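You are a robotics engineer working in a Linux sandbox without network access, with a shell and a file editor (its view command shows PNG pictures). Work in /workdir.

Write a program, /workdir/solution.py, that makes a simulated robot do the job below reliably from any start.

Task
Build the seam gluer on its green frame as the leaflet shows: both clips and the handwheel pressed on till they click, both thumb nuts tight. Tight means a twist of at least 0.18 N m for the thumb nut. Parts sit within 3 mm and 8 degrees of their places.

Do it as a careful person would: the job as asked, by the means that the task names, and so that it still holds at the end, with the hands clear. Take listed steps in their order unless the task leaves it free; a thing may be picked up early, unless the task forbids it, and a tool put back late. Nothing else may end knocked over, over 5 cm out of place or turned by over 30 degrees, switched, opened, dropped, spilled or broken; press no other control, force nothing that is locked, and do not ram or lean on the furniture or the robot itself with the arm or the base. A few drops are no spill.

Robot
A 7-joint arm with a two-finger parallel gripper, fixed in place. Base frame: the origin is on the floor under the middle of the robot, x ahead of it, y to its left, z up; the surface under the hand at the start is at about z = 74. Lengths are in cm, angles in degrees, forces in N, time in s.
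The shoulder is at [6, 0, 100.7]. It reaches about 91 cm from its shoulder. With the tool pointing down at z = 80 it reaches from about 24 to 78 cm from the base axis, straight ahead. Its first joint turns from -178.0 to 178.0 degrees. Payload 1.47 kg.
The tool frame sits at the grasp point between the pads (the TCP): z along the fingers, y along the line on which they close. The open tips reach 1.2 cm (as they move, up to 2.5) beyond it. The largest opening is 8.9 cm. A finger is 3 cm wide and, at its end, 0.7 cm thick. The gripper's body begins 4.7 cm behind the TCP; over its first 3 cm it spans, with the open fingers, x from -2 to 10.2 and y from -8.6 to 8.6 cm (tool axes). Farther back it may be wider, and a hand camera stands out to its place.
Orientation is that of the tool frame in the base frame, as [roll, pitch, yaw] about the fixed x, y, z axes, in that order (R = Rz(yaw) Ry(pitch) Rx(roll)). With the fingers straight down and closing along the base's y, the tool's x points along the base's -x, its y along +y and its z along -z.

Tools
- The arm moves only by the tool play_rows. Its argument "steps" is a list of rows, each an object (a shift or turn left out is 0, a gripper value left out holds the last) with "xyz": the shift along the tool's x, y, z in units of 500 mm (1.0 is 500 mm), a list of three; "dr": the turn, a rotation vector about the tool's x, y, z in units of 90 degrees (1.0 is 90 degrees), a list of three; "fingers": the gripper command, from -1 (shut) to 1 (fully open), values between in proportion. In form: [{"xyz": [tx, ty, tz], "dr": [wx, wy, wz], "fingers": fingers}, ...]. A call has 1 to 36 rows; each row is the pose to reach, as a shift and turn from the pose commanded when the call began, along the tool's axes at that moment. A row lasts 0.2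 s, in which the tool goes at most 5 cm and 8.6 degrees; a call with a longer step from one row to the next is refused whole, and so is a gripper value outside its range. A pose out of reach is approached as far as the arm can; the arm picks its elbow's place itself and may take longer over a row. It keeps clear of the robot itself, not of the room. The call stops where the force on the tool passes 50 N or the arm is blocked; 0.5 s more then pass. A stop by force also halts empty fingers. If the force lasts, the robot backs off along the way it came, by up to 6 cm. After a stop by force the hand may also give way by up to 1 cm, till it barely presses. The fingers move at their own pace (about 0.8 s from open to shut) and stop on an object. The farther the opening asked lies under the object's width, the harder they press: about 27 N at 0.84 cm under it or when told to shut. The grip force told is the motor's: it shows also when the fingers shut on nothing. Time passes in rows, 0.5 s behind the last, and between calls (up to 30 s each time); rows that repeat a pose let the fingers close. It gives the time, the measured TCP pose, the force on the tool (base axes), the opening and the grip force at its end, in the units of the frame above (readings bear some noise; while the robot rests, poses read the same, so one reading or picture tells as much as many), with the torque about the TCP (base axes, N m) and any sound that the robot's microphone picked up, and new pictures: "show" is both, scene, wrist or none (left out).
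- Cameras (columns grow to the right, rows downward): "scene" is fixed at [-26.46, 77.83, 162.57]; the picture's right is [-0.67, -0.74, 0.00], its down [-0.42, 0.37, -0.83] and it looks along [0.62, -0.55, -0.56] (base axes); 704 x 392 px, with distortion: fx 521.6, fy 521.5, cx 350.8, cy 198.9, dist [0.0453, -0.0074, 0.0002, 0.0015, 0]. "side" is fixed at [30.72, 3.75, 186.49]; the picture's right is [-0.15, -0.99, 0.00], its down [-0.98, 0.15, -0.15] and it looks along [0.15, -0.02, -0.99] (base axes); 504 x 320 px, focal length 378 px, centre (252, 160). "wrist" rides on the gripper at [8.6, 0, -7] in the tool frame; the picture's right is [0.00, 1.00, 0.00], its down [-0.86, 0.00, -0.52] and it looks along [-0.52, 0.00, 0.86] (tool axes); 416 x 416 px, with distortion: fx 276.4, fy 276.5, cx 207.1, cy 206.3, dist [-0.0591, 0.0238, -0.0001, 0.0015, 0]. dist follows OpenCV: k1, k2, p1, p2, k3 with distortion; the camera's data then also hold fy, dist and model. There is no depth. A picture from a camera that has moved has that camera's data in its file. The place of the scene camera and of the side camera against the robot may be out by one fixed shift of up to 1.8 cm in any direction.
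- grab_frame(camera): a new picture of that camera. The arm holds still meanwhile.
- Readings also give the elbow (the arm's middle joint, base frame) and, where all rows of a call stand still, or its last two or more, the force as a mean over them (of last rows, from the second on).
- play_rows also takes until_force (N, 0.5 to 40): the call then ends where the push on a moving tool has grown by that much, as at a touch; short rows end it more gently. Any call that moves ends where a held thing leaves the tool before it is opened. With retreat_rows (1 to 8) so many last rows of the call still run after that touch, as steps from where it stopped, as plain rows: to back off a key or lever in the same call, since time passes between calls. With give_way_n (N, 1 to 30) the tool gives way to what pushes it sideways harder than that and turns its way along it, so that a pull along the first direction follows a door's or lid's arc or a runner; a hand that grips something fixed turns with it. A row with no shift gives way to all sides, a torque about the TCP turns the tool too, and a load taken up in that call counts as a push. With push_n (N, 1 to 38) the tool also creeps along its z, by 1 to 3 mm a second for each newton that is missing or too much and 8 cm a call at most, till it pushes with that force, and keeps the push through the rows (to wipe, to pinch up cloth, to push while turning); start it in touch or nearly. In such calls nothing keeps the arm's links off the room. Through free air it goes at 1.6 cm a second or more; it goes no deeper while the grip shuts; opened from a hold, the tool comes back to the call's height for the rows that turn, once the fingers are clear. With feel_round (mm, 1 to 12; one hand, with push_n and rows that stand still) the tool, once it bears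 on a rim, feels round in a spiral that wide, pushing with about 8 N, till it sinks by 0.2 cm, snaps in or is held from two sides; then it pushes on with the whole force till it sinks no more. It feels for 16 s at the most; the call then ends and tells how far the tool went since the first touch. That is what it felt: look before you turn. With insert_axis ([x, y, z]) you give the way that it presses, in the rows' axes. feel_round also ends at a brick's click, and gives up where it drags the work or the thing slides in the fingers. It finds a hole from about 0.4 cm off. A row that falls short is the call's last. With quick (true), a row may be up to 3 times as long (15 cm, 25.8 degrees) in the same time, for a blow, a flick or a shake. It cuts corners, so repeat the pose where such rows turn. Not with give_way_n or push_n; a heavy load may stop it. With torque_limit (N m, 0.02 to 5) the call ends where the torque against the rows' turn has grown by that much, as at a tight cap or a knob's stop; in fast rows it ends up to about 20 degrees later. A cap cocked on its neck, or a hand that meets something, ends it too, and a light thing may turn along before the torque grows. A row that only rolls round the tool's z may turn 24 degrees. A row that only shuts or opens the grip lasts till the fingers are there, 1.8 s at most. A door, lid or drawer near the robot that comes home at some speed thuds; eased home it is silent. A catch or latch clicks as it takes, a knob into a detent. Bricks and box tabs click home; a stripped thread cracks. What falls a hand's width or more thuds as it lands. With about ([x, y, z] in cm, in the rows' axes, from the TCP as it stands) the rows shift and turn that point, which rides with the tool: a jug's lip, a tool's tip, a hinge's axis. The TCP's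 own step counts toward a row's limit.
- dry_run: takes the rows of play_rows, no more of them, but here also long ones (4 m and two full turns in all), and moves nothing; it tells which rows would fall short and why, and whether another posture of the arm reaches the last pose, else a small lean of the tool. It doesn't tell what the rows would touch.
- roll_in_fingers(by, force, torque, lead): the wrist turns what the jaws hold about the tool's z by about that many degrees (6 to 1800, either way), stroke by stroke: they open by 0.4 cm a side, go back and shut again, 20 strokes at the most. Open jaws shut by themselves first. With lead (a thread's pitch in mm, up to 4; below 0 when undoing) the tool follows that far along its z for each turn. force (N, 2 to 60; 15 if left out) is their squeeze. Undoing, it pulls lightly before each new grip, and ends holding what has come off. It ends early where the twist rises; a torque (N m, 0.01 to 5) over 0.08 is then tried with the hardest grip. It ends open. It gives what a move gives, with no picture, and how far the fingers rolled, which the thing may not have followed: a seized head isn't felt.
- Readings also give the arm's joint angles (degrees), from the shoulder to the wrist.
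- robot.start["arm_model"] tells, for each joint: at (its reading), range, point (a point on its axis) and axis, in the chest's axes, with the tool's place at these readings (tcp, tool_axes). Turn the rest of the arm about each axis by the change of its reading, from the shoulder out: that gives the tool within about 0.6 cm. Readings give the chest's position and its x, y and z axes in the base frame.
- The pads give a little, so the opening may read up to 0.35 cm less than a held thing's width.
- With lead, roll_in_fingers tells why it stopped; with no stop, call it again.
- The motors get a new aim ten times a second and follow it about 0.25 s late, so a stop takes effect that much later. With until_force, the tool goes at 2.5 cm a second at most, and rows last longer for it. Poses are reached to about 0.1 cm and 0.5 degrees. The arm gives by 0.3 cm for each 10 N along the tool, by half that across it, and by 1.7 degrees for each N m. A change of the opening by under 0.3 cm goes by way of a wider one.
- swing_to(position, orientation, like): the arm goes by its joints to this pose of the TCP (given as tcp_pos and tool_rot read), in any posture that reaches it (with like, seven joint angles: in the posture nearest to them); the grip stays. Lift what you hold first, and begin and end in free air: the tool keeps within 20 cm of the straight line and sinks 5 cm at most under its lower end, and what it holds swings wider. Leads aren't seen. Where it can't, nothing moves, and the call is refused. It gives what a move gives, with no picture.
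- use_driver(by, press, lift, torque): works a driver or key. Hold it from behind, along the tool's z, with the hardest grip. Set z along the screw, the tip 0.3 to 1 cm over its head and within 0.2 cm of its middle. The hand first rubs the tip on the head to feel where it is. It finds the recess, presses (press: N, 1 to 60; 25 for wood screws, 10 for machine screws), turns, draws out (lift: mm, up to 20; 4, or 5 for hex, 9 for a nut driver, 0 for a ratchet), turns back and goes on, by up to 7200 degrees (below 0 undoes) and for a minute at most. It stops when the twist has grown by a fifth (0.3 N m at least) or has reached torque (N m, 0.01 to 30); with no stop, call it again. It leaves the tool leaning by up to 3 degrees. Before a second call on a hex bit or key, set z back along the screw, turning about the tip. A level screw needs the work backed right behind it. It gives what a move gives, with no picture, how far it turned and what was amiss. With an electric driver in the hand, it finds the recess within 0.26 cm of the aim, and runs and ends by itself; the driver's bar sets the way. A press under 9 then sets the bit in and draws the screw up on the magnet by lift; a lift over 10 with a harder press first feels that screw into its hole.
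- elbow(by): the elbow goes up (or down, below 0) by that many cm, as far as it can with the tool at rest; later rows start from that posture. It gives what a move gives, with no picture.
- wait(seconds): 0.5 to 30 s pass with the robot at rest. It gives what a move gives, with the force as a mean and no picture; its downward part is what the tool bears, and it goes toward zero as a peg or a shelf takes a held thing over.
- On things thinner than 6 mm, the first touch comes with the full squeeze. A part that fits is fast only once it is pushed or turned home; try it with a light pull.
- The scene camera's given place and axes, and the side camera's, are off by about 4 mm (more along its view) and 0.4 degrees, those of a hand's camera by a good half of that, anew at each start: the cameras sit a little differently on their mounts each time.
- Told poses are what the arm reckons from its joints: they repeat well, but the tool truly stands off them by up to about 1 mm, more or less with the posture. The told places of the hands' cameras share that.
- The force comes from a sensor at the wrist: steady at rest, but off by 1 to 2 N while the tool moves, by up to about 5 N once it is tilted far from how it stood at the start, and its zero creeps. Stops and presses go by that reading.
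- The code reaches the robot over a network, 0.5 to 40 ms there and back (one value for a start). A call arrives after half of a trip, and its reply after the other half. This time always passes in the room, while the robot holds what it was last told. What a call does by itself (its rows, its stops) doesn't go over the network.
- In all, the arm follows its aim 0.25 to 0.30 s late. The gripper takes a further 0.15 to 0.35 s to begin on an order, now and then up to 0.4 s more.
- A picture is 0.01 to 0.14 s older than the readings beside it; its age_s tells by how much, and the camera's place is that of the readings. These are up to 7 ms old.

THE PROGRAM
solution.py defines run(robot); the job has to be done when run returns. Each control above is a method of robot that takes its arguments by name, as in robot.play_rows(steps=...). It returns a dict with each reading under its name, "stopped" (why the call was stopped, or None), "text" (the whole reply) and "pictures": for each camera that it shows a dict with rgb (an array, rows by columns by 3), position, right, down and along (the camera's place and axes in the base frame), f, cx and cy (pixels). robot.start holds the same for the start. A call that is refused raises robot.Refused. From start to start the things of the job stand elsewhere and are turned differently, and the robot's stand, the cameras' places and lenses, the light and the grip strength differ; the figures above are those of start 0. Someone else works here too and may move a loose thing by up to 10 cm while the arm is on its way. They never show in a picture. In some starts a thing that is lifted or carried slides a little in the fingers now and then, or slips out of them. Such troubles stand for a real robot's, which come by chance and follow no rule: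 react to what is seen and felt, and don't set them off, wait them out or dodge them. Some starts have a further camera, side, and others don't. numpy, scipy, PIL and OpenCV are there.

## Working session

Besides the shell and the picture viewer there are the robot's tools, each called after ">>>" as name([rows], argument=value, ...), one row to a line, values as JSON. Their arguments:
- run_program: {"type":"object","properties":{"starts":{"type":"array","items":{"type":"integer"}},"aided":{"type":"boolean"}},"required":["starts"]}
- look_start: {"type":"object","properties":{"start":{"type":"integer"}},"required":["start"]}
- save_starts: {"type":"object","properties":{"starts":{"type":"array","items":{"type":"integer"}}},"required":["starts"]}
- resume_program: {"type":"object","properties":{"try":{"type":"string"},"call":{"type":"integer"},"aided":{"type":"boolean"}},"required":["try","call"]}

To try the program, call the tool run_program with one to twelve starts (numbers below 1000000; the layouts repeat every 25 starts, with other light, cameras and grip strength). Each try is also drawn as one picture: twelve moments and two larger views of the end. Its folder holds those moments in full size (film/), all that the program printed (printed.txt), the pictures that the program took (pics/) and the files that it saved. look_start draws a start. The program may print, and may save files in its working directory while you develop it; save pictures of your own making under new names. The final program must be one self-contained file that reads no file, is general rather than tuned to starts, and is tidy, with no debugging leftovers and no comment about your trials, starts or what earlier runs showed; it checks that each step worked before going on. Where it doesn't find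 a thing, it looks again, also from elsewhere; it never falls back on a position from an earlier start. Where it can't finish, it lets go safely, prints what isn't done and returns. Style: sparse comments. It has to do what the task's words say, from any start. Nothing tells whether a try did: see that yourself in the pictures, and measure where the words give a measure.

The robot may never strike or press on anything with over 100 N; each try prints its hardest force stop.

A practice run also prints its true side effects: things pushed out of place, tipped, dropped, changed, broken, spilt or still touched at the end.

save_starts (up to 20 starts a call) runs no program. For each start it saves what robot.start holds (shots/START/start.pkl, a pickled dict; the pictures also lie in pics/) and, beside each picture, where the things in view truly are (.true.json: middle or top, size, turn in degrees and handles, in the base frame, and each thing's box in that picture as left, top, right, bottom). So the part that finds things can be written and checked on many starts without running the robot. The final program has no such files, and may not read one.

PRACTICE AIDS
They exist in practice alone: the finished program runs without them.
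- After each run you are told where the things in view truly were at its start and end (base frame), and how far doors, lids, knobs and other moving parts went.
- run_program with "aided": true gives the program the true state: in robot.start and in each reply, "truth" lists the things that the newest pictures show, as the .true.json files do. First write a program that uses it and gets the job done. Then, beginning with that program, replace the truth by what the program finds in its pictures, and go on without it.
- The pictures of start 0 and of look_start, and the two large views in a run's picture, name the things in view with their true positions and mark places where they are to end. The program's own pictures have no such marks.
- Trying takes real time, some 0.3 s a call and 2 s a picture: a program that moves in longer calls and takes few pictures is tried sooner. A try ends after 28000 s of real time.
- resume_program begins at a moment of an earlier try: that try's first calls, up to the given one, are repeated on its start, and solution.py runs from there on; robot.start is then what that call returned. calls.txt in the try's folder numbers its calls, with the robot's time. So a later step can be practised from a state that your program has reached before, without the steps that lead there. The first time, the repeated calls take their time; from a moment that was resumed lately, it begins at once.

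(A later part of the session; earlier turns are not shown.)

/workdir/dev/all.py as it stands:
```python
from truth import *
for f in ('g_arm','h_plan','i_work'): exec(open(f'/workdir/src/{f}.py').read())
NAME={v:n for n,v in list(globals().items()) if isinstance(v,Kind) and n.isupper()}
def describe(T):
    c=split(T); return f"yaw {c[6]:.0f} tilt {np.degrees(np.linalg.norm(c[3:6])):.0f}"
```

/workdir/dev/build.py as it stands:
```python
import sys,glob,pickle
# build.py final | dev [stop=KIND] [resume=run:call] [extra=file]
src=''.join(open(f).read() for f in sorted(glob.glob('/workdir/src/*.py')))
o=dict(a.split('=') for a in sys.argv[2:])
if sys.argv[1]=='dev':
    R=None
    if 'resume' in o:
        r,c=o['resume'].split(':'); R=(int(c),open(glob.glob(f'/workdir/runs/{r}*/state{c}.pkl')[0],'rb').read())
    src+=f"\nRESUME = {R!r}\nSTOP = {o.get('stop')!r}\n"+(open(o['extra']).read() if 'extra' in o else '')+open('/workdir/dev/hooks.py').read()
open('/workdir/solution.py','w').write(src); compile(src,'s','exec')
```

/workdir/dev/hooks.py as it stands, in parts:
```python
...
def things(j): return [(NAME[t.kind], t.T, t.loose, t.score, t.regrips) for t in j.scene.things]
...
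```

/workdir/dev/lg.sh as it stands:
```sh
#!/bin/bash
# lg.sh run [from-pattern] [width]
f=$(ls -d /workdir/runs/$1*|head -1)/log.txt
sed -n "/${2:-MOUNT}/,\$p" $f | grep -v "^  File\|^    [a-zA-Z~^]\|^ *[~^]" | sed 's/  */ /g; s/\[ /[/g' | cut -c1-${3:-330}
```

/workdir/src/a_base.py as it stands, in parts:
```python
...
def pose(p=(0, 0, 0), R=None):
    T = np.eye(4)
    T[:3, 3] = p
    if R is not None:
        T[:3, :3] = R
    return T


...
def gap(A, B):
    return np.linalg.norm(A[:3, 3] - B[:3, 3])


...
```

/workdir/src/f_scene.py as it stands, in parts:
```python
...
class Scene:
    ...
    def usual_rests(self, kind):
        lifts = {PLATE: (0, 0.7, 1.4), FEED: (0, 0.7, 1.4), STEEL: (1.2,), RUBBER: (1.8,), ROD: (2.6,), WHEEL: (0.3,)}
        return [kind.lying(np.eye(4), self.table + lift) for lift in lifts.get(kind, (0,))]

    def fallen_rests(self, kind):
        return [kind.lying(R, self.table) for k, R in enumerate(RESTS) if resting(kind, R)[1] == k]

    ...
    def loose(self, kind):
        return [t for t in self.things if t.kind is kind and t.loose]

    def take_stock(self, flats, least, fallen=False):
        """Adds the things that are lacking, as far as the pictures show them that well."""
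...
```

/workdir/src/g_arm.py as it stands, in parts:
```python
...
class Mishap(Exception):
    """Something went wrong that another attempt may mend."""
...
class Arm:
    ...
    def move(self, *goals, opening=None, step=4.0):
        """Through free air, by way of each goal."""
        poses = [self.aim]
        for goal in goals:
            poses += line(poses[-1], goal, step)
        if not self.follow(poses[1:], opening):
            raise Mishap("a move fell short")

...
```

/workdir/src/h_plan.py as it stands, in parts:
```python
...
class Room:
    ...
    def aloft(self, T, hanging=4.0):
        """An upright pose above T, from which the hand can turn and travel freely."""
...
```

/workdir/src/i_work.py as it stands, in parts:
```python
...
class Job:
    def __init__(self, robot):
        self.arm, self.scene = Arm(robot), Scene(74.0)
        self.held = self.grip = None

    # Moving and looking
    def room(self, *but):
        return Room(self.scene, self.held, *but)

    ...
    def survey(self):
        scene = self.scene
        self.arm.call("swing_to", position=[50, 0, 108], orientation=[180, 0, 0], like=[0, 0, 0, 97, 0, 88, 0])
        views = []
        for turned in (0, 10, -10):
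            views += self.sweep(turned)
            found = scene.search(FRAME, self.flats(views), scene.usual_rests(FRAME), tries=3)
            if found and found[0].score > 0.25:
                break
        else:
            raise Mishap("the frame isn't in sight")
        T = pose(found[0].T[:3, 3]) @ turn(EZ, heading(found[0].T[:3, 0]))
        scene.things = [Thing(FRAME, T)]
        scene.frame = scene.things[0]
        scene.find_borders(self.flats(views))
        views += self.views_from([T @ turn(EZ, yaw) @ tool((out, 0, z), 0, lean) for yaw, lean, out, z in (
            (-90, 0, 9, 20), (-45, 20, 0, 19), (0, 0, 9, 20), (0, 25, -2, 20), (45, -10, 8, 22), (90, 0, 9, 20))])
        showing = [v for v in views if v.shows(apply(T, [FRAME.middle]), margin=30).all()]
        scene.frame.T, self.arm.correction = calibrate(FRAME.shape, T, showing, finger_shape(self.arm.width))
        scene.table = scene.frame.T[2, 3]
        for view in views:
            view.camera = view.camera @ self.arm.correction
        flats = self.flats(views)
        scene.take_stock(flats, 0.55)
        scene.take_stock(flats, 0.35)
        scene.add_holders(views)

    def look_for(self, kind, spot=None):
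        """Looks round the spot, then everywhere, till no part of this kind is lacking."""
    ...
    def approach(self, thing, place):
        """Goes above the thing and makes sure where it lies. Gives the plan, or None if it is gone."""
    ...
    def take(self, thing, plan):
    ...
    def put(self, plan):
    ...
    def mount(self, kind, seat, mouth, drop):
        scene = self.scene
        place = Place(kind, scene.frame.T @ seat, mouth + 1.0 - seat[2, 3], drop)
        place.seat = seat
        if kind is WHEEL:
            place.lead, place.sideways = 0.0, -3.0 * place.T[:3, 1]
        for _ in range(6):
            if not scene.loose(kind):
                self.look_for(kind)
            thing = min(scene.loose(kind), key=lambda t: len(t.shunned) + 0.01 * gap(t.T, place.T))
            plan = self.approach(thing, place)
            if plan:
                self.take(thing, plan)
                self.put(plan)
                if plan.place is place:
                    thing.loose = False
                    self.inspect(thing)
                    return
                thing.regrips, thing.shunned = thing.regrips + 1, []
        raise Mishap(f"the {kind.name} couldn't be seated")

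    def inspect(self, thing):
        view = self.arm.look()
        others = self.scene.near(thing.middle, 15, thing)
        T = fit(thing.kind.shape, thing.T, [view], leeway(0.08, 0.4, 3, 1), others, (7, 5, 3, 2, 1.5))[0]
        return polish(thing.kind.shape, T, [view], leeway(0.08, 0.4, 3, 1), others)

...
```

```bash
cd /workdir; cat src/b_shapes.py src/c_fit.py
```

```text
# ---------------------------------------------------------------- shapes

def rect(u0, u1, v0, v1):
    return [(u0, v0), (u1, v0), (u1, v1), (u0, v1)]


def arc(u, v, r, a0, a1, n):
    return [(u + r * np.cos(a), v + r * np.sin(a)) for a in np.radians(np.linspace(a0, a1, n))]


def circle(u, v, r, n=16):
    return arc(u, v, r * (1 + 3.3 / n ** 2), 0, 360, n + 1)[:-1]


class Prism:
    """An outline with holes, drawn out along one axis; the outline uses the other two in their order."""

    def __init__(self, axis, lo, hi, outline, *holes):
        self.order = [a for a in range(3) if a != axis] + [axis]
        self.lo, self.hi = min(lo, hi), max(lo, hi)
        self.rings = []
        for k, ring in enumerate((outline,) + holes):
            ring = np.array(ring, float)
            after = np.roll(ring, -1, 0)
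            area = np.sum(ring[:, 0] * after[:, 1] - ring[:, 1] * after[:, 0])
            self.rings.append(ring if (area > 0) == (k == 0) else ring[::-1])
        self.a = np.vstack(self.rings)
        self.d = np.vstack([np.roll(r, -1, 0) - r for r in self.rings])
        self.low = self.lift([*self.a.min(0), self.lo])
        self.high = self.lift([*self.a.max(0), self.hi])

    def lift(self, P):
        return np.asarray(P, float)[..., np.argsort(self.order)]

    def covers(self, uv):
        s = (uv[:, 1:2] - self.a[:, 1]) / np.where(self.d[:, 1] == 0, 1e-12, self.d[:, 1])
        return ((s >= 0) & (s < 1) & (self.a[:, 0] + s * self.d[:, 0] > uv[:, :1])).sum(1) % 2 == 1

    def contains(self, P):
        out = np.all((P > self.low) & (P < self.high), 1)
        out[out] = self.covers(P[out][:, self.order[:2]])
        return out

    def hides(self, P, eye):
        D = eye - P
        D = np.where(np.abs(D) < 1e-9, 1e-9, D)
        t0, t1 = (self.low - P) / D, (self.high - P) / D
        near, far = np.maximum(np.minimum(t0, t1).max(1), 0), np.minimum(np.maximum(t0, t1).min(1), 1)
        out = near < far
        if out.any():
            p, d, near, far = P[out][:, self.order[:2]], D[out][:, self.order[:2]], near[out, None], far[out, None]
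            wu, wv = self.a[:, 0] - p[:, :1], self.a[:, 1] - p[:, 1:]
            det = d[:, :1] * self.d[:, 1] - d[:, 1:] * self.d[:, 0] + 1e-12
            t, s = (wu * self.d[:, 1] - wv * self.d[:, 0]) / det, (wu * d[:, 1:] - wv * d[:, :1]) / det
            out[out] = ((t > near) & (t < far) & (s >= 0) & (s <= 1)).any(1) | self.covers(p + d * (near + far) / 2)
        return out

    def edges(self):
        """Each edge as its two ends and the normals of its two faces."""
        for ring in self.rings:
            d = unit(np.roll(ring, -1, 0) - ring)
            normal = np.c_[d[:, 1], -d[:, 0], 0 * d[:, 0]]
            for k, a in enumerate(ring):
                b = ring[(k + 1) % len(ring)]
                yield self.lift([[*a, self.lo], [*b, self.lo], normal[k], -EZ])
                yield self.lift([[*a, self.hi], [*b, self.hi], normal[k], EZ])
                yield self.lift([[*a, self.lo], [*a, self.hi], normal[k], normal[k - 1]])


def box(x0, x1, y0, y1, z0, z1):
    return Prism(2, z0, z1, rect(x0, x1, y0, y1))


def spindle(*steps):
    """Round steps (radius, from, to) along y."""
    return [Prism(1, a, b, circle(0, 0, r, 24)) for r, a, b in steps]


class Shape:
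    """A union of prisms, with points along its edges; mute picks points that aren't to be matched."""

    def __init__(self, prisms, step=0.2, mute=None):
        self.prisms = prisms
        self.low = np.min([p.low for p in prisms], 0)
        self.high = np.max([p.high for p in prisms], 0)
        rows = []
        for a, b, n1, n2 in itertools.chain(*(p.edges() for p in prisms)):
            n = max(1, int(np.linalg.norm(b - a) / step))
            rows += [(a + (b - a) * (k + 0.5) / n, unit(b - a), n1, n2) for k in range(n)]
        P, tangent, n1, n2 = np.array(rows).transpose(1, 0, 2)
        sharp = np.sum(n1 * n2, 1) < 0.8
        ahead, side1, side2 = (self.contains(P + 0.02 * d) for d in (n1 + n2, n1 - n2, n2 - n1))
        keep = np.where(sharp, np.where(ahead, ~(side1 & side2), side1 == side2), ~ahead)
        self.wire = P[keep]
        if mute:
            keep &= ~mute(P)
        fold = (sharp & ahead)[:, None]
        out = np.where(fold & side1[:, None], n2 - n1, np.where(fold & side2[:, None], n1 - n2, n1 + n2))
        self.P, self.tangent, self.n1, self.n2 = P[keep], tangent[keep], n1[keep], n2[keep]
        self.sharp, self.outside = sharp[keep], (P + 0.02 * out)[keep]

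    def skin(self):
        """Points just under the surface, about evenly spread."""
        step = np.clip(np.linalg.norm(self.high - self.low) / 25, 0.2, 0.4)
        P = np.vstack([np.stack(np.meshgrid(*(np.linspace(a + 0.04, b - 0.04, int((b - a) / step) + 2)
                                              for a, b in zip(p.low, p.high))), -1).reshape(-1, 3) for p in self.prisms])
        P = P[self.contains(P)]
        return P[~np.all([self.contains(P + s * 0.7 * step * e) for e in np.eye(3) for s in (1, -1)], 0)]

    def cloud(self):
        return np.vstack([self.wire, self.skin])

    def contains(self, P):
        return np.any([p.contains(P) for p in self.prisms], 0)

    def hides(self, P, eye):
        out = np.zeros(len(P), bool)
        for prism in self.prisms:
            out |= prism.hides(P, eye)
        return out

    def seen_from(self, eye):
        """The edge points in sight, and which of them lie on the outline."""
        f1, f2 = (np.sum(n * (eye - self.P), 1) > 0 for n in (self.n1, self.n2))
        k = np.flatnonzero(np.where(self.sharp, f1 | f2, f1 != f2))
        k = k[~self.hides(self.outside[k], eye)]
        return k, (f1 != f2)[k]


# ---------------------------------------------------------------- pictures and edge matching

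class View:
    """A picture with the poses of its camera and of the hand, and the fingers that hide part of it."""

    def __init__(self, picture, camera, hand=None, fingers=None):
        self.rgb = picture["rgb"].astype(np.float32)
        self.h, self.w = self.rgb.shape[:2]
        self.f = np.array([picture["f"], picture.get("fy", picture["f"])], float)
        self.c = np.array([picture["cx"], picture["cy"]], float)
        self.dist = np.array(picture.get("dist", np.zeros(5)), float)
        self.camera, self.hand = camera, hand
        self.screens = [(fingers, hand)] if fingers else []
        r, g, b = self.rgb.transpose(2, 0, 1)
        luma = cv2.GaussianBlur(0.3 * r + 0.55 * g + 0.15 * b, (0, 0), 0.6)
        chroma = cv2.GaussianBlur(np.dstack([r - g, (r + g) / 2 - b]), (0, 0), 0.9)
        self.tones = np.dstack([luma, 0.6 * chroma])
        self.open = np.ones((self.h, self.w), np.uint8)
        for shape, T in self.screens:
            for prism in shape.prisms:
                corners = self.project(apply(T, list(itertools.product(*zip(prism.low, prism.high)))))
                cv2.fillConvexPoly(self.open, cv2.convexHull(corners.astype(np.int32)), 0)
        log = np.log(cv2.GaussianBlur(self.rgb, (0, 0), 0.8) + 6)
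        tint = np.dstack([log.mean(2), log[..., 0] - log[..., 1], log[..., 1] - log[..., 2]])
        dull = (self.open > 0) & (np.abs(tint[..., 1:]).max(2) < 0.25)
        self.tint = tint - np.median(tint[dull if dull.any() else self.open > 0], 0)
        shade = ndimage.median_filter((self.tint[..., 0] * dull)[4::8, 4::8], 13)
        self.tint[..., 0] -= cv2.resize(np.clip(shade, -0.4, 0.25), (self.w, self.h))

    def project(self, P):
        Q = apply(inv(self.camera), P)
        x, y = (Q[..., k] / np.maximum(Q[..., 2], 0.5) for k in (0, 1))
        r2 = np.minimum(x * x + y * y, 1.5)
        k1, k2, p1, p2, k3 = self.dist
        s = 1 + r2 * (k1 + r2 * (k2 + r2 * k3))
        return np.stack([x * s + 2 * p1 * x * y + p2 * (r2 + 2 * x * x),
                         y * s + 2 * p2 * x * y + p1 * (r2 + 2 * y * y)], -1) * self.f + self.c

    def rays(self, uv):
        K = np.array([[self.f[0], 0, self.c[0]], [0, self.f[1], self.c[1]], [0, 0, 1]])
        xy = cv2.undistortPoints(np.asarray(uv, float).reshape(-1, 1, 2), K, self.dist)[:, 0]
        return np.c_[xy, np.ones(len(xy))] @ self.camera[:3, :3].T

    def on_level(self, uv, z):
        d, eye = self.rays(uv), self.camera[:3, 3]
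        return eye + d * ((z - eye[2]) / np.minimum(d[:, 2], -1e-3))[:, None]

    def shows(self, P, others=(), margin=4):
        uv = self.project(P)
        ok = np.all((uv > margin) & (uv < np.array([self.w, self.h]) - 1 - margin), 1)
        for shape, T in (*self.screens, *others):
            if ok.any():
                ok[ok] = ~shape.hides(apply(inv(T), P[ok]), apply(inv(T), self.camera[:3, 3]))
        return ok

    def edges(self, shape, T, others=()):
        """The shape's edge points in sight: their numbers, pixels, and normals in the picture."""
        k, outline = shape.seen_from(apply(inv(T), self.camera[:3, 3]))
        ok = self.shows(apply(T, shape.outside[k]), others)
        k, outline = k[ok], outline[ok]
        uv = self.project(apply(T, shape.P[k]))
        along = unit(self.project(apply(T, shape.P[k] + 0.01 * shape.tangent[k])) - uv)
        return k, uv, np.c_[-along[:, 1], along[:, 0]], outline

    def slopes(self, uv, normal, reach):
        """How steeply the picture changes along each normal, in half pixels up to reach either way."""
        s = np.arange(-reach - 1, reach + 1.1, 0.5)
        along = np.c_[normal[:, 1], -normal[:, 0]]
        profile = 0
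        for t in (-1.2, 0, 1.2):
            at = ((uv + t * along)[:, None] + s[:, None] * normal[:, None]).astype(np.float32)
            profile = profile + cv2.remap(self.tones, at, None, cv2.INTER_CUBIC, borderMode=cv2.BORDER_REPLICATE) / 3
        return s[1:-1], np.linalg.norm(profile[:, 2:] - profile[:, :-2], axis=2)

    def match(self, uv, normal, reach):
        """The offset to the likeliest edge on each normal, and its weight (0 to 1).

        With a long reach, the shift that suits all points best is sought first.
        """
        near = min(reach, 2.5)
        s, g = self.slopes(uv, normal, reach + (near if reach > near else 0))
        clear, centre = g ** 2 / (g ** 2 + 6.0 ** 2), np.zeros((len(uv), 1))
        if reach > near:
            shifts = np.mgrid[-reach:reach + 1, -reach:reach + 1].reshape(2, -1)
            shifts = shifts[:, np.hypot(*shifts) <= reach]
            votes = np.take_along_axis(g ** 2 / (g ** 2 + 10.0 ** 2), np.round(2 * (normal @ shifts - s[0])).astype(int), 1)
            centre = normal @ shifts[:, [np.argmax(votes.mean(0) * (1 - 0.1 * np.hypot(*shifts) / reach))]]
        peak = (g[:, 1:-1] >= g[:, :-2]) & (g[:, 1:-1] > g[:, 2:])
        weight = clear[:, 1:-1] * peak * np.maximum(1 - ((s[1:-1] - centre) / (near + 0.7)) ** 2, 0) ** 2
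        i, j = np.arange(len(uv)), np.argmax(weight, 1)
        a, b, c = g[i, j], g[i, j + 1], g[i, j + 2]
        return s[j + 1] + 0.5 * np.clip(0.5 * (a - c) / np.minimum(a - 2 * b + c, -1e-6), -0.5, 0.5), weight[i, j]

    def pull(self, P, normal, origin):
        """How far each point moves along its normal in the picture as a body shifts and turns about origin."""
        uv = self.project(P)
        g = np.stack([np.sum((self.project(P + 0.01 * e) - uv) * normal, 1) / 0.01 for e in np.eye(3)], 1)
        return np.c_[g, np.cross(P - origin, g)]

    def residuals(self, shape, T, reach, others=()):
        k, uv, normal, outline = self.edges(shape, T, others)
        if len(k) < 6:
            return np.zeros((0, 3)), np.zeros((0, 2)), np.zeros(0), np.zeros(0), np.zeros(0, bool)
        return (apply(T, shape.P[k]), normal, *self.match(uv, normal, reach), outline)


def leeway(across, up, tilt, spin):
    """The motions that a fit may use, each at its usual size."""
    return np.diag([across, across, up, *np.radians([tilt, tilt, spin])])


def fit(shape, start, views, slack, others=(), reaches=(5, 3, 2, 1.5)):
    """Pulls the shape's edges onto those in the pictures. Gives the pose and the share of edges found."""
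    T, d, found, seen = start, np.zeros(slack.shape[1]), 0.0, 0.0
    for reach in reaches:
        H, b, found, seen = np.eye(len(d)), -d, 0.0, 0.0
        for view in views:
            P, normal, offset, weight, outline = view.residuals(shape, T, reach, others)
            J = view.pull(P, normal, T[:3, 3]) @ slack
            H, b = H + J.T @ (J * weight[:, None]), b + J.T @ (offset * weight)
            found, seen = found + weight @ (1 + outline), seen + np.sum(1 + outline)
        d = d + np.linalg.solve(H, b)
        T = nudge(start, slack @ d)
    return T, found / (seen + 10)


def polish(shape, T, views, slack, others=()):
    """A fit from several poses close by, since neighbouring edges are easily taken for one another."""
    steps = [np.zeros(6)] + [s * d / np.linalg.norm(d[:3]) for d in slack.T if np.linalg.norm(d[:3]) > 0.1 for s in (0.2, -0.2)]
    return max((fit(shape, nudge(T, d), views, slack, others, (2.5, 2, 1.5, 1.5)) for d in steps), key=lambda result: result[1])


def calibrate(shape, start, views, fingers):
    """Fits a fixed thing and the camera's seat on the hand together. Gives the pose and the seat's correction."""
    size = np.concatenate([np.diag(leeway(2, 1.5, 0.01, 5)), np.diag(leeway(0.25, 0.25, 0.35, 0.35))]
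                          + [np.diag(leeway(0.05, 0.05, 0.06, 0.06))] * len(views))
    d = np.zeros((2 + len(views), 6))
    for reach in np.repeat((10, 7, 5, 4, 3, 2.5, 2, 1.5), 3):
        T, H, b = nudge(start, d[0]), np.diag(size ** -2), -d.ravel() * size ** -2
        for i, view in [*enumerate(views), (None, views[0])]:
            view, own = copy.copy(view), [1] if i is None else [1, 2 + i]
            view.camera = view.camera @ nudge(np.eye(4), d[own].sum(0))
            view.screens = [] if i is None else view.screens
            P, normal, offset, weight, _ = view.residuals(*((fingers, view.hand) if i is None else (shape, T)), reach)
            J = np.zeros((len(P),) + d.shape)
            J[:, 0] = 0 if i is None else view.pull(P, normal, T[:3, 3])
            J[:, own] = -(view.pull(P, normal, view.camera[:3, 3]) @ np.kron(np.eye(2), view.camera[:3, :3]))[:, None]
            J = J.reshape(len(P), d.size)
            H, b = H + J.T @ (J * weight[:, None]), b + J.T @ (offset * weight)
        d += np.linalg.solve(H, b).reshape(d.shape)
    return nudge(start, d[0]), nudge(np.eye(4), d[1])


def likeness(tint, colour):
    """How well tints (brightness, red over green, green over blue, all against the table's) suit a colour."""
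    miss = np.maximum(np.maximum(colour[0::2] - tint, tint - colour[1::2]), 0) / np.float32([0.15, 0.07, 0.09])
    return np.exp(-0.5 * np.sum(miss ** 2, -1))


def colour_fit(kind, T, views, others=()):
    """How well the thing's own colour ends at its outline in the pictures (0 to 1)."""
    marks = [0.0]
    for view in views:
        k, uv, normal, outline = view.edges(kind.shape, T, others)
        outline &= kind.painted(kind.shape.P[k])
        if outline.any():
            at = np.float32([uv[outline] + s * normal[outline] for s in (2, -2)])
            a, b = likeness(cv2.remap(view.tint, at, None, cv2.INTER_LINEAR), kind.colour)
            marks += list(np.maximum(a, b) if kind.grey else abs(a - b))
    return min(1.0, 1.8 * np.mean(marks))


class Flat:
    """A square of one picture, laid out on level planes, in which outlines are searched for."""
    CELL, WAYS = 0.25, 12

    def __init__(self, view, centre, radius):
        self.view, self.levels = view, {}
        steps = np.arange(-int(radius / self.CELL), int(radius / self.CELL) + 1) * self.CELL
        self.xy = np.stack(np.meshgrid(centre[0] + steps, centre[1] + steps, indexing="ij"), -1)
        blur = 0.3 * self.CELL * view.f[0] / np.linalg.norm(view.camera[:3, 3] - centre)
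        self.tint = cv2.GaussianBlur(view.tint, (0, 0), blur)

    def level(self, z):
        """The tints at this height, and for each direction how clear an edge runs that way."""
        z = round(z * 2.5) / 2.5
        if z not in self.levels:
            uv = self.view.project(np.dstack([self.xy, np.full(self.xy.shape[:2], z)])).astype(np.float32)
            tint = cv2.remap(self.tint, uv, None, cv2.INTER_LINEAR, borderMode=cv2.BORDER_REPLICATE)
            seen = cv2.erode(cv2.remap(self.view.open, uv, None, cv2.INTER_NEAREST), np.ones((3, 3), np.uint8))
            gy, gx = (cv2.Sobel(tint, -1, *d) / 4 for d in ((1, 0), (0, 1)))
            c, s, n = (np.sum(a, 2) for a in (gx * gx - gy * gy, 2 * gx * gy, gx * gx + gy * gy))
            c, s = c * seen / (n + 0.1 ** 2), s * seen / (n + 0.1 ** 2)
            ways = np.float32(2 * np.pi * np.arange(self.WAYS) / self.WAYS)
            edges = [cv2.GaussianBlur(np.maximum(-c * np.cos(a) - s * np.sin(a), 0) ** 2, (3, 3), 0.7) for a in ways]
            self.levels[z] = np.where(seen[..., None], tint, np.float32(9)), edges
        return self.levels[z]

    def gather(self, maps, P, window):
        total, (i0, i1, j0, j1) = 0, window
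        for plane, (i, j) in zip(maps, np.round(P[:, :2] / self.CELL).astype(int)):
            total = total + plane[i0 + i:i1 + i, j0 + j:j1 + j]
        return total / len(P)

    def spots(self, kind, rest, count):
        """The likeliest poses of a thing that lies like rest, turned about the vertical."""
        P, tangent, skin, halo = kind.plan(rest)
        radius = np.linalg.norm(P[:, :2], axis=1).max()
        pad = int(max(radius, np.linalg.norm(halo[:, :2], axis=1).max()) / self.CELL) + 2
        like = likeness(self.level(np.median(skin[:, 2]))[0], kind.colour).astype(np.float32)
        hopeful = cv2.blur(like, (pad, pad))[pad:-pad, pad:-pad] > 0.08
        if not hopeful.any():
            return []
        (i0, j0), (i1, j1) = np.argwhere(hopeful).min(0) + pad, np.argwhere(hopeful).max(0) + pad + 1
        planes = [self.level(z)[1] for z in P[:, 2]]
        span = kind.span(rest)
        yaws = np.linspace(0, span, int(np.radians(span) * radius / 0.45) + 1, endpoint=False)
        best, which = np.zeros((i1 - i0, j1 - j0), np.float32), np.zeros((i1 - i0, j1 - j0))
        for yaw in yaws:
            ways = np.round((np.degrees(np.arctan2(tangent[:, 1], tangent[:, 0])) + yaw) / 180 * self.WAYS).astype(int)
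            Z = turn(EZ, yaw)
            score = self.gather([p[w % self.WAYS] for p, w in zip(planes, ways)], apply(Z, P), (i0, i1, j0, j1))
            inner, outer = (self.gather([like] * len(Q), apply(Z, Q), (i0, i1, j0, j1)) for Q in (skin, halo))
            score *= inner if kind.grey else np.maximum(inner - outer, 0)
            which[score > best] = yaw
            best = np.maximum(best, score)
        peaks = np.argwhere((best == ndimage.maximum_filter(best, 7)) & (best > 0.04))
        peaks = sorted(peaks, key=lambda p: -best[p[0], p[1]])[:count]
        return [(best[i, j], shift(*self.xy[i0 + i, j0 + j]) @ turn(EZ, which[i, j]) @ rest) for i, j in peaks]
```

```bash
cd /workdir; cat src/f_scene.py; cat dev/rv.py; ls runs runs/011*
```

```text
# ---------------------------------------------------------------- what lies where

TABLE_FRONT = 35


class Thing:
    def __init__(self, kind, T, score=1.0):
        self.kind, self.T, self.score = kind, T, score
        self.loose, self.shunned, self.regrips = kind in PARTS, [], 0

    @property
    def middle(self):
        return apply(self.T, self.kind.middle)


class Scene:
    """The things found so far, and the walls and boards around them."""

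    def __init__(self, table):
        self.table = table
        self.things, self.borders = [], []
        self.frame = None

    def solids(self, *but):
        return [(t.kind.shape, t.T) for t in self.things if t not in but] + self.borders

    def near(self, point, radius, *but):
        """The solids that come within radius of the point."""
        local = [(s, T, apply(inv(T), point)) for s, T in self.solids(*but)]
        return [(s, T) for s, T, p in local if np.linalg.norm(p - np.clip(p, s.low, s.high)) < radius]

    def usual_rests(self, kind):
        lifts = {PLATE: (0, 0.7, 1.4), FEED: (0, 0.7, 1.4), STEEL: (1.2,), RUBBER: (1.8,), ROD: (2.6,), WHEEL: (0.3,)}
        return [kind.lying(np.eye(4), self.table + lift) for lift in lifts.get(kind, (0,))]

    def fallen_rests(self, kind):
        return [kind.lying(R, self.table) for k, R in enumerate(RESTS) if resting(kind, R)[1] == k]

    def settle(self, kind, T, views, *but):
        """The thing fitted to the pictures from about this pose."""
        slack = leeway(0.5, 0.8, 10, 8) if kind in (PLATE, FEED) else leeway(0.5, 0.3 if kind.round == 1 else 0.03, 0.2, 8)
        views = [v for v in views if v.shows(apply(T, [kind.middle]), margin=-20).any()] or views
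        others = self.near(apply(T, kind.middle), 12, *but)
        reach = int(np.clip(0.7 * views[0].f[0] / min(gap(v.camera, T) for v in views), 5, 14))
        T, share = fit(kind.shape, T, views, slack, others, (reach, 5, 3, 2, 1.5))
        inside = self.bordered(apply(T, kind.shape.wire[::9])).mean() > 0.1
        return Thing(kind, T, 0.0 if inside else share * colour_fit(kind, T, views, others))

    def search(self, kind, flats, rests, *but, tries=24):
        """The places where the pictures may show such a thing, best first."""
        seeds = []
        for flat in flats:
            spots = [spot for rest in rests for spot in flat.spots(kind, rest, 30)]
            middles = np.reshape([apply(T, kind.middle) for _, T in spots], (-1, 3))
            free = flat.view.shows(middles + [0, 0, 0.3], self.solids(*but)) & ~self.taken(kind, middles, *but)
            seeds += itertools.compress(spots, free)
        tried, found = [], []
        for _, T in sorted(seeds, key=lambda seed: -seed[0]):
            if len(tried) < tries and all(gap(T, U) > 0.7 or angle(T, kind.nearest_twin(U, T)) > 20 for U in tried):
                tried.append(T)
                found += [self.settle(kind, T @ S, [f.view for f in flats], *but) for S in kind.lookalikes]
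        found = sorted(found, key=lambda t: -t.score)
        found += [self.settle(kind, t.T, [f.view for f in flats], *but) for t in found[:5]]
        return sorted(found, key=lambda t: -t.score)

    def lacks(self, kind):
        return kind.count - sum(t.kind is kind for t in self.things)

    def loose(self, kind):
        return [t for t in self.things if t.kind is kind and t.loose]

    def take_stock(self, flats, least, fallen=False):
        """Adds the things that are lacking, as far as the pictures show them that well."""
        for kind in (RUBBER, PAN, PLATE, FEED, CLIP, GUIDE, LOW, NUT, ROD, STEEL, REST, TALL, BLOCK, WHEEL):
            if self.lacks(kind) and not (fallen and kind is REST):
                rests = self.fallen_rests(kind) if fallen else self.usual_rests(kind)
                for thing in self.search(kind, flats, rests):
                    if thing.score > least and self.lacks(kind) and not self.taken(kind, thing.middle[None])[0]:
                        self.things.append(thing)

    def add_holders(self, views):
        """The rack under the rollers and the cradle under the handwheel."""
        for kind, holder in ((RUBBER, RACK), (WHEEL, CRADLE)):
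            for thing in self.loose(kind):
                T = shift(*thing.T[:2, 3], self.table) @ turn(EZ, heading(thing.T[:3, 1]) - 90)
                self.things.append(self.settle(RACK, T, views) if holder is RACK else Thing(holder, T))

    def confirm(self, thing, views):
        """The thing as these pictures show it near its known pose, or None."""
        kind = thing.kind
        starts = [nudge(thing.T @ S, np.r_[d, 0, 0, 0, np.radians(a)]) for S in kind.lookalikes
                  for d, a in (((0, 0), 0), ((0, 0), 14), ((0, 0), -14), ((0.6, 0), 0), ((-0.6, 0), 0), ((0, 0.6), 0), ((0, -0.6), 0))]
        found = [self.settle(kind, T, views, thing) for T in starts]
        best = max(found, key=lambda t: t.score * (1.06 if angle(t.T, thing.T) < 45 else 1))
        if best.score > 0.4:
            others = self.near(best.middle, 12, thing)
            T = polish(kind.shape, best.T, views, leeway(0.3, 0.3, 3 if kind in (PLATE, FEED) else 0.3, 3), others)[0]
            return Thing(kind, raised(T, max(self.table - apply(T, kind.shape.wire)[:, 2].min(), 0)), best.score)

    def in_sight(self, thing, views):
        P, others = apply(thing.T, thing.kind.shape.wire[::7]) + [0, 0, 0.2], self.solids(thing)
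        return [v for v in views if v.shows(P, others).mean() > 0.6]

    def refine_near(self, centre, views):
        for thing in self.things:
            if thing.loose and thing is not centre and gap(thing.T, centre.T) < 12 and self.in_sight(thing, views):
                seen = self.settle(thing.kind, thing.T, views, thing)
                thing.T = seen.T if seen.score > 0.55 else thing.T

    def recheck(self, views):
        """Forgets the loose parts that are no longer where they were."""
        for thing in [t for t in self.things if t.loose]:
            showing = self.in_sight(thing, views)
            if showing and self.settle(thing.kind, thing.T, showing, thing).score < 0.35:
                self.things.remove(thing)

    def taken(self, kind, P, *but):
        """Which points lie off the table or in a part that is known already."""
        out = self.bordered(P)
        if self.frame:
            out |= apply(inv(self.frame.T), P)[:, 0] < -TABLE_FRONT
        for thing in self.things:
            Q, shape = apply(inv(thing.T), P), thing.kind.shape
            if thing not in but and thing.kind in PARTS and (thing.kind is not PAN or kind is PAN or kind.grey):
                out |= np.all((Q > shape.low - 0.3) & (Q < shape.high + 0.3), 1)
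        return out

    def find_borders(self, flats):
        """Long straight edges at table level round the frame: leaning boards behind it, walls beside it."""
        self.borders = []
        depth, side = np.arange(13, 62, 0.25), np.arange(-60, 60, 0.5)
        grid = np.dstack([*np.meshgrid(depth, side, indexing="ij"), np.zeros((len(depth), len(side)))])
        for yaw, sweep in ((0, range(-6, 7)), (90, (0,)), (-90, (0,))):
            lines = []
            for T in (self.frame.T @ turn(EZ, yaw + a) for a in sweep):
                edge, seen = self.edge_map(flats, apply(T, grid), heading(T[:3, 1]))
                lined = ndimage.binary_closing(ndimage.uniform_filter1d(edge, 3, axis=1) > 0.4, np.ones((1, 7)))
                for i, run in ndimage.find_objects(ndimage.label(lined, [[0, 0, 0], [1, 1, 1], [0, 0, 0]])[0]):
                    a, b = side[run][[0, -1]]
                    if b - a > 19 and yaw == 0:
                        a, b = a - (0.8 if seen[i, :run.start][0, -6:].all() else 40), b + (0.8 if seen[i, run.stop:][0, :6].all() else 40)
                        lines.append((depth[i][0] - edge[i, run].sum() / 20, T, depth[i][0], a, b, 15))
                    elif b - a > 12 and yaw != 0 and lined[i].sum() > 0.6 * seen[i].sum():
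                        lines.append((depth[i][0], T, depth[i][0], -99, 99, 0))
            for _, T, d, a, b, back in sorted(lines, key=lambda line: line[0]):
                if not self.bordered(apply(T, [[d + 3, np.clip(0, a + 5, b - 5), 1]])).any():
                    outline = [(d - 1, -1), (d - 1 + back, 27 if back else 80), (d + 60, 27), (d + 60, -1)]
                    self.borders.append((Shape([Prism(1, a, b, outline)], 99), T))

    def edge_map(self, flats, P, direction):
        """How clear an edge of that heading runs through each point of the table, and where any picture shows it."""
        edge, seen = np.zeros(P.shape[:2]), np.zeros(P.shape[:2])
        for flat in flats:
            tint, edges = flat.level(self.table)
            at = np.float32((P[..., :2] - flat.xy[0, 0]) / flat.CELL)[..., ::-1].copy()
            edge += cv2.remap(ndimage.maximum_filter(edges[round(direction / 180 * flat.WAYS) % flat.WAYS], 3), at, None, cv2.INTER_LINEAR)
            seen += cv2.remap(np.float32(tint[..., 0] < 8), at, None, cv2.INTER_NEAREST)
        seen *= ~self.bordered(P.reshape(-1, 3)).reshape(seen.shape)
        return edge * (seen > 0) / np.maximum(seen, 1), seen > 0

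    def bordered(self, P):
        return np.any([np.zeros(len(P), bool)] + [shape.contains(apply(inv(T), P)) for shape, T in self.borders], 0)
from all import *
import glob,json
def rundir(r): return glob.glob(f'/workdir/runs/{r}*')[0]
def looks(r):
    d=rundir(r); L=pickle.load(open(d+'/looks.pkl','rb')); fs=sorted(glob.glob(d+'/pics/*_wrist.json'),key=lambda f:int(f.split('/')[-1].split('_')[0]))[-len(L):]; out={}
    for (n,cam,hand,w),f in zip(L,fs):
        p=json.load(open(f)); p['rgb']=cv2.imread(f[:-5]+'.png')[:,:,::-1]; out[n]=(p,cam,hand,w)
    return out
def view(L,n): p,cam,hand,w=L[n]; return View(p,cam,hand,finger_screen(round(w,1)))
def state(r,c=None):
    fs=sorted(glob.glob(rundir(r)+'/state*.pkl'),key=lambda f:int(f.split('state')[-1][:-4])); f=fs[-1] if c is None else [f for f in fs if int(f.split('state')[-1][:-4])<=c][-1]
    D=pickle.load(open(f,'rb')); S=Scene(D['table']); S.borders=[(Shape([Prism(1,a,b,ring)],99),T) for a,b,ring,T in D['borders']]
    for n,T,loose,score,rg in D['things']:
        t=Thing(globals()[n],T,score); t.loose=loose; S.things.append(t)
    S.frame=S.things[0]; return S
def rp(S,p,r=(0,0,0)): return S.frame.T@nudge(pose(p),np.r_[0,0,0,np.radians(r)])
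runs:
002_start1
003_start2
004_start2
005_start2
006_start2
008_start7
009_start0
009_start1
009_start10
009_start11
009_start2
009_start3
009_start4
009_start5
009_start6
009_start8
009_start9
010_start2
011_start2

runs/011_start2:
calls.txt
film
film.png
log.txt
looks.pkl
pics
printed.txt
solution.py
state109.pkl
state124.pkl
state33.pkl
state47.pkl
state62.pkl
state77.pkl
state94.pkl
```

```bash
cd /workdir; dev/lg.sh 011 MOUNT 260 | tail -n 75
```

```text
 #86 t145 play 10 -> [0.13 -0.08 15.83] yaw -89.6 tilt [0. -0.] F[0.3 0. -4.1] w4.32 q[5 -1 54 88] 
 #87 look
 held share 0.58 slid [-0.47 -0.02 -0.01] turned [-0. 1.1 -0.1] part [0.14 0.36 14.11] r[-0.8 0. 0.2]
 aim -> tool [0.02 -0.5 7.36] yaw -89.9 tilt [0.8 -0.1] part [0.01 -0.03 5.68] r[-0. 0. -0.1]
 #88 t146 play 1 -> [0.1 -0.52 15.74] yaw -89.8 tilt [0.9 0.2] F[-0.2 0.3 -3.9] w4.32 q[5 0 54 87] 
 #89 look
 held share 0.58 slid [0. -0. -0.] turned [-0.1 -0. -0. ] part [0.08 -0.05 14.04] r[0. 0.4 0. ]
 aim -> tool [-0.01 -0.42 7.39] yaw -89.9 tilt [0.8 0.2] part [-0.02 0.05 5.71] r[-0.1 0.4 -0.1]
 #90 t148 play 1 -> [0.05 -0.47 15.79] yaw -89.8 tilt [0.9 0.1] F[0. 0.3 -3.6] w4.32 q[5 0 54 87] 
 #91 t155 play 34 {'until_force': 7} -> [0.02 -0.45 7.51] yaw -89.9 tilt [0.4 0.2] F[-0.7 0.9 0.4] w4.32 q[4 -1 42 88] 
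 #92 t157 play 2 -> [0.01 -0.45 7.52] yaw -89.9 tilt [0.3 0.2] F[0.2 0.2 -0.1] w4.95 q[4 -1 42 88] 
 #93 t159 play 6 -> [0.05 -0.47 15.66] yaw -89.9 tilt [0.8 -0.1] F[-0.1 0.2 -0.2] w4.95 q[4 0 54 87] 
 #94 look
 inspect ('[-0.01 -0.06 5.83] r[-0.9 -2.2 0.1]', 0.66)
== MOUNT ROD [2.76 0. 6.55] after call 94
 plan ROD at [63.5 -24.11 77.28] cost 5.4 pick [6.48 -23.55 5.48] yaw -90.1 tilt [0.5 -0. ] w1.21 G[0. 0. 2.16] put [2.76 0. 8.71] yaw -89.9 tilt [0. -0.] drop 1.2 direct
 #95 t162 play 1 -> [0.02 -0.51 19.39] yaw -89.9 tilt [0.3 0.2] F[0. 0. 0.1] w4.95 q[4 0 60 88] 
 #96 t165 play 8 -> [6.39 -23.61 12.28] yaw -90.4 tilt [0.7 -0. ] F[0.2 0.2 0.3] w5.48 q[-4 4 61 64] 
 #97 look
 confirm 0.60 moved [-0.09 0.01 0.04] 0.3
 plan ROD at [63.4 -24.11 77.32] cost 5.4 pick [6.39 -23.53 5.53] yaw -90.2 tilt [0.3 -0. ] w1.21 G[0. 0. 2.16] put [2.76 0. 8.71] yaw -89.9 tilt [0. -0.] drop 1.2 direct
 #98 t168 play 1 -> [6.41 -23.51 12.36] yaw -90.1 tilt [0.6 0.1] F[0.2 0.2 0.1] w2.67 q[-4 4 61 64] 
 #99 t171 play 12 {'until_force': 6} -> [6.39 -23.53 6.51] yaw -90.1 tilt [0.6 0.1] F[0. 0.3 0.3] w2.67 q[-3 3 54 65] 
 #100 t173 play 5 {'until_force': 5} -> [6.37 -23.58 5.48] yaw -90.2 tilt [0.3 -0. ] F[0. 0.2 0.2] w2.67 q[-3 3 52 65] 
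 #101 t174 play 2 -> [6.38 -23.57 5.48] yaw -90.1 tilt [0.3 -0.1] F[0.4 0. 0.4] w1.29 q[-3 3 52 65] 
 #102 t176 play 5 -> [6.37 -23.52 12.53] yaw -90.2 tilt [0.2 -0. ] F[0.1 0.1 -1.4] w1.29 q[-3 3 60 65] 
 #103 t178 play 9 -> [2.78 -0.03 16.24] yaw -90.0 tilt [-0.2 -0.1] F[0.2 0.1 -0.9] w1.29 q[1 -1 56 89] 
 #104 look
 held share 0.61 slid [-0.05 -0. -0.06] turned [-0. -0. -0.2] part [2.8 0.07 14.18] r[-0.2 -0. 0. ]
 aim -> tool [2.88 -0.13 8.79] yaw -90.1 tilt [0. -0.2] part [2.89 -0.04 6.74] r[0. -0. -0.1]
 #105 t179 play 1 -> [2.85 -0.09 16.2 ] yaw -90.0 tilt [-0.2 0. ] F[-0.1 0. -1.3] w1.29 q[1 -1 56 89] 
 #106 t185 play 26 {'until_force': 7} -> [2.85 -0.14 9.83] yaw -90.0 tilt [0.2 -0.1] F[0. 0.1 -1.4] w1.29 q[1 0 47 88] 
 #107 t186 play 2 -> [2.89 -0.14 9.91] yaw -90.0 tilt [0.2 -0.2] F[1. 0.1 1.2] w1.72 q[1 0 47 88] 
 #108 t188 play 5 -> [2.89 -0.14 16.85] yaw -90.0 tilt [0.2 -0.1] F[0. 0.1 -0.4] w1.72 q[1 0 57 88] 
 #109 look
 inspect ('[2.84 -0.05 6.46] r[-0. 0.3 -0. ]', 0.62)
== MOUNT TALL [0. -7.42 5.73] after call 109
 plan TALL at [48.71 25.26 75.89] cost 0.0 pick [-8.25 26.94 4.74] yaw 26.4 tilt [-0. -0.] w1.92 G[0. 0. 4.71] put [-0. -7.42 10.44] yaw 0.1 tilt [0. -0.] drop 0.0 direct
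 #110 t189 play 1 -> [2.85 -0.18 19.45] yaw -90.1 tilt [0.1 -0. ] F[-0.6 -0.3 0.2] w1.72 q[0 0 61 88] 
 #111 t193 play 18 -> [-8.23 27.02 11.8 ] yaw 26.3 tilt [-0. -0.1] F[-0.2 -0.2 0.4] w5.51 q[24 -8 47 10] 
 #112 look
 confirm 0.85 moved [0.06 -0.07 0.11] 0.2
 plan TALL at [48.78 25.19 76. ] cost 0.0 pick [-8.18 26.86 4.85] yaw 26.5 tilt [0.1 -0. ] w1.92 G[0. 0. 4.71] put [-0. -7.42 10.44] yaw 0.1 tilt [0. -0.] drop 0.0 direct
 #113 t194 play 1 -> [-8.21 26.85 11.8 ] yaw 26.2 tilt [0. -0.1] F[-0.2 -0.1 0.1] w3.43 q[24 -8 47 10] 
 #114 t197 play 12 {'until_force': 6} -> [-8.13 26.89 5.75] yaw 26.6 tilt [-0. -0.] F[0.2 0.1 0. ] w3.43 q[22 -12 39 13] 
 #115 t199 play 5 {'until_force': 5} -> [-8.12 26.89 4.88] yaw 26.6 tilt [-0. -0.] F[0.1 0.3 -0.1] w3.43 q[22 -13 38 13] 
 #116 t200 play 2 -> [-8.12 26.89 4.88] yaw 26.6 tilt [0. -0.1] F[0. 0.2 0. ] w1.91 q[22 -13 38 13] 
 #117 t203 play 5 -> [-8.17 26.88 11.72] yaw 26.6 tilt [-0. -0.] F[-0.2 0.2 0.1] w1.91 q[24 -8 47 10] 
 #118 t207 play 13 -> [0.04 -7.36 18.22] yaw 0.2 tilt [-0.1 -0.1] F[-0.2 -0.1 -0.4] w1.91 q[4 -1 58 -9] 
 #119 look
 held share 0.76 slid [-0.02 0.01 0.03] turned [0. 0.6 -0.4] part [0.02 -7.36 13.43] r[0. -0.8 0.4]
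 aim -> tool [0.07 -7.36 10.46] yaw -0.5 tilt [-0. 0.7] part [-0.06 -7.36 5.7 ] r[0. 0.1 -0.3]
 #120 t208 play 1 -> [0.06 -7.29 18.22] yaw -0.7 tilt [0.2 0.6] F[-0.2 0.1 -0.3] w1.91 q[4 -1 59 -9] 
 #121 t215 play 32 {'until_force': 7} -> [0.06 -7.38 10.69] yaw -0.6 tilt [0.1 0.5] F[0.4 -0.1 1.2] w1.91 q[4 -2 48 -8] stopped in row 32: '
 #122 t216 play 2 -> [0.03 -7.37 10.68] yaw -0.6 tilt [-0.1 0.6] F[0.1 -0.1 -0.1] w2.48 q[4 -2 48 -8] 
 #123 t218 play 6 -> [0.04 -7.28 18.42] yaw -0.6 tilt [-0.1 0.6] F[-0.1 0. 0. ] w2.48 q[4 -1 59 -8] 
 #124 look
 inspect ('[-0.04 -7.31 5.79] r[0.1 -0.5 -0.9]', 0.63)
== MOUNT TALL [0. 7.42 5.73] after call 124
 plan TALL at [70.97 49.46 75.98] cost 3.8 pick [13.45 51.09 5.61] yaw 180.8 tilt [0.7 -37.9] w1.92 G[-0.59 0. 5.48] put [0.59 7.42 11.21] yaw 0.1 tilt [-0. 38.] drop 0.0 direct
 #125 t225 play 30 -> [13.47 50.97 12.6 ] yaw 180.8 tilt [0.7 -37.6] F[-0.3 0.6 -1.3] w5.48 q[19 -55 49 -112] 
 #126 look
 confirm 0.84 moved [-0.1 -0.2 -0.12] 0.2
 plan TALL at [70.87 49.26 75.87] cost 3.6 pick [13.36 50.89 5.5 ] yaw 180.9 tilt [0.7 -37.9] w1.92 G[-0.59 0. 5.48] put [0.59 7.42 11.21] yaw 0.1 tilt [-0. 38.] drop 0.0 direct
 #127 t227 play 1 -> [13.44 50.84 12.51] yaw 180.8 tilt [0.7 -37.7] F[-0.1 0.4 -0.8] w3.37 q[19 -55 49 -112] 
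 #128 t231 play 13 {'until_force': 6} -> [13.38 50.84 6.5 ] yaw 180.8 tilt [0.7 -37.7] F[0.2 0.3 -0.5] w3.37 q[16 -57 44 -108] 
 #129 t233 play 6 {'until_force': 5} -> [13.37 50.85 5.48] yaw 180.8 tilt [0.7 -37.7] F[0.3 0.2 -0.7] w3.37 q[16 -57 44 -108] 
 #130 t234 play 2 -> [13.31 50.85 5.49] yaw 180.8 tilt [0.5 -38.2] F[0. 0.4 0.1] w1.91 q[16 -58 43 -107] 
 #131 t236 play 5 -> [13.27 50.9 12.45] yaw 180.8 tilt [0.5 -38.1] F[0. 0.3 -0.9] w1.91 q[18 -55 48 -111] 
 #132 t242 play 36 -> [2.36 14.11 21.16] yaw 43.5 tilt [-0.1 -0.1] F[0. -0.9 -0.1] w0.00 q[17 -5 65 -27] heard: thud, thud | stopped in row 27: the held thing left the tool; the commanded pose is now the measured one
 MISHAP a move fell short
Traceback (most recent call last):
<run_path>.Mishap: a move fell short

END real 293s
```

```bash
cd /workdir; cat runs/011_start2/printed.txt | cut -c1-600; tail -5 runs/011_start2/calls.txt | cut -c1-400; ls runs/011_start2/film
```

```text
 r = f(self, *a, **k)
  File "solution.py", line 1335, in mount
    self.put(plan)
    ~~~~~~~~^^^^^^
  File "solution.py", line 1283, in put
    self.travel(start @ plan.goal @ self.grip)
    ~~~~~~~~~~~^^^^^^^^^^^^^^^^^^^^^^^^^^^^^^^
  File "solution.py", line 1129, in travel
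    return self.arm.move(room.aloft(start, hanging), room.aloft(goal, hanging), goal, opening=opening)
           ~~~~~~~~~~~~~^^^^^^^^^^^^^^^^^^^^^^^^^^^^^^^^^^^^^^^^^^^^^^^^^^^^^^^^^^^^^^^^^^^^^^^^^^^^^^
  File "solution.py", line 883, in move
    raise Mishap("a move fell short")
<run_path>.Mishap: a move fell short

128 230.9 s play_rows
129 232.7 s play_rows
130 234.2 s play_rows
131 235.9 s play_rows
132 241.7 s play_rows
00_0s.png
01_16s.png
02_29s.png
03_49s.png
04_73s.png
05_95s.png
06_108s.png
07_132s.png
08_157s.png
09_188s.png
10_215s.png
11_242s.png
```

View /workdir/runs/011_start2/film.png

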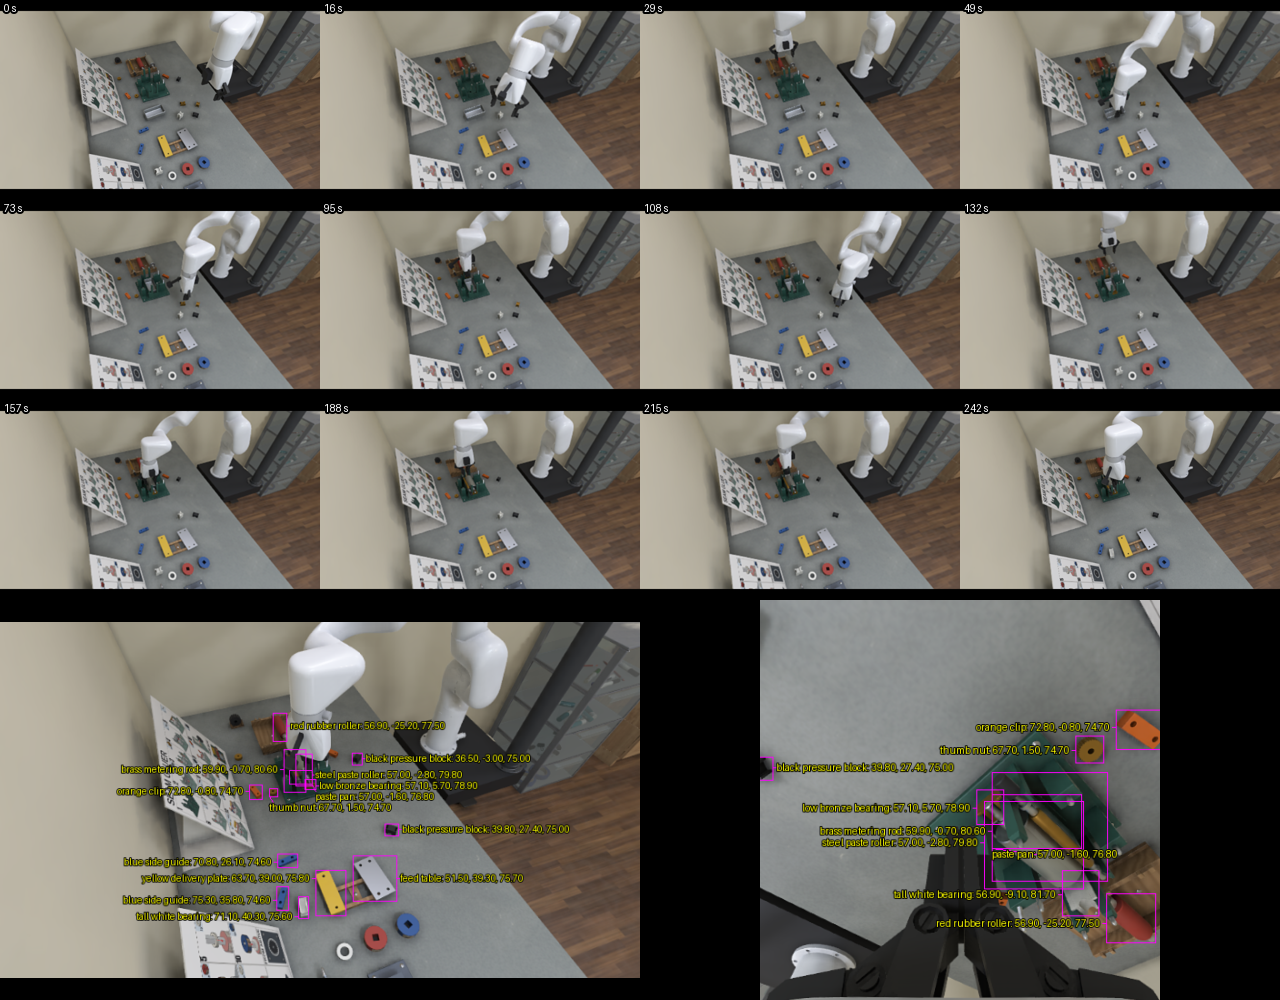

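```bash
cd /workdir; python - <<'E'
import re
p='src/i_work.py'; s=open(p).read()
old=s[s.index("        for _ in range(6):\n            if not scene.loose(kind):"):s.index("    def inspect(self, thing):")]
new='''        for _ in range(8):
            if not scene.loose(kind):
                self.look_for(kind, self.lost_at)
            thing = min(scene.loose(kind), key=lambda t: len(t.shunned) + 0.01 * gap(t.T, place.T))
            try:
                plan = self.approach(thing, place)
                if plan:
                    self.take(thing, plan)
                    self.put(plan)
                    if plan.place is place:
                        thing.loose = False
                        self.inspect(thing)
                        return
                    thing.regrips, thing.shunned = thing.regrips + 1, []
            except Mishap as mishap:
                print(f"{mishap}; trying again")
                self.recover()
        raise Mishap(f"the {kind.name} couldn't be seated")

    def recover(self):
        if self.held and self.arm.width < 0.4:
            self.scene.things.remove(self.held)
            self.held, self.lost_at = None, self.arm.pose[:3, 3]
            self.arm.move(self.room().aloft(self.arm.aim))
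        elif self.held:
            raise SystemExit

'''
s=s.replace(old,new).replace("self.held = self.grip = None\n","self.held = self.grip = self.lost_at = None\n",1)
s=s.replace('''            scene.take_stock(flats, 0.55)
            scene.take_stock(flats, 0.5, fallen=True)
''','''            scene.take_stock(flats, 0.55, fallen=True)
''')
open(p,'w').write(s)
p='src/f_scene.py'; s=open(p).read()
s=s.replace("rests = self.fallen_rests(kind) if fallen else self.usual_rests(kind)","rests = self.usual_rests(kind) + (self.fallen_rests(kind) if fallen else [])")
open(p,'w').write(s)
E
python dev/build.py dev resume=011:124
```

```text
(no output)
```

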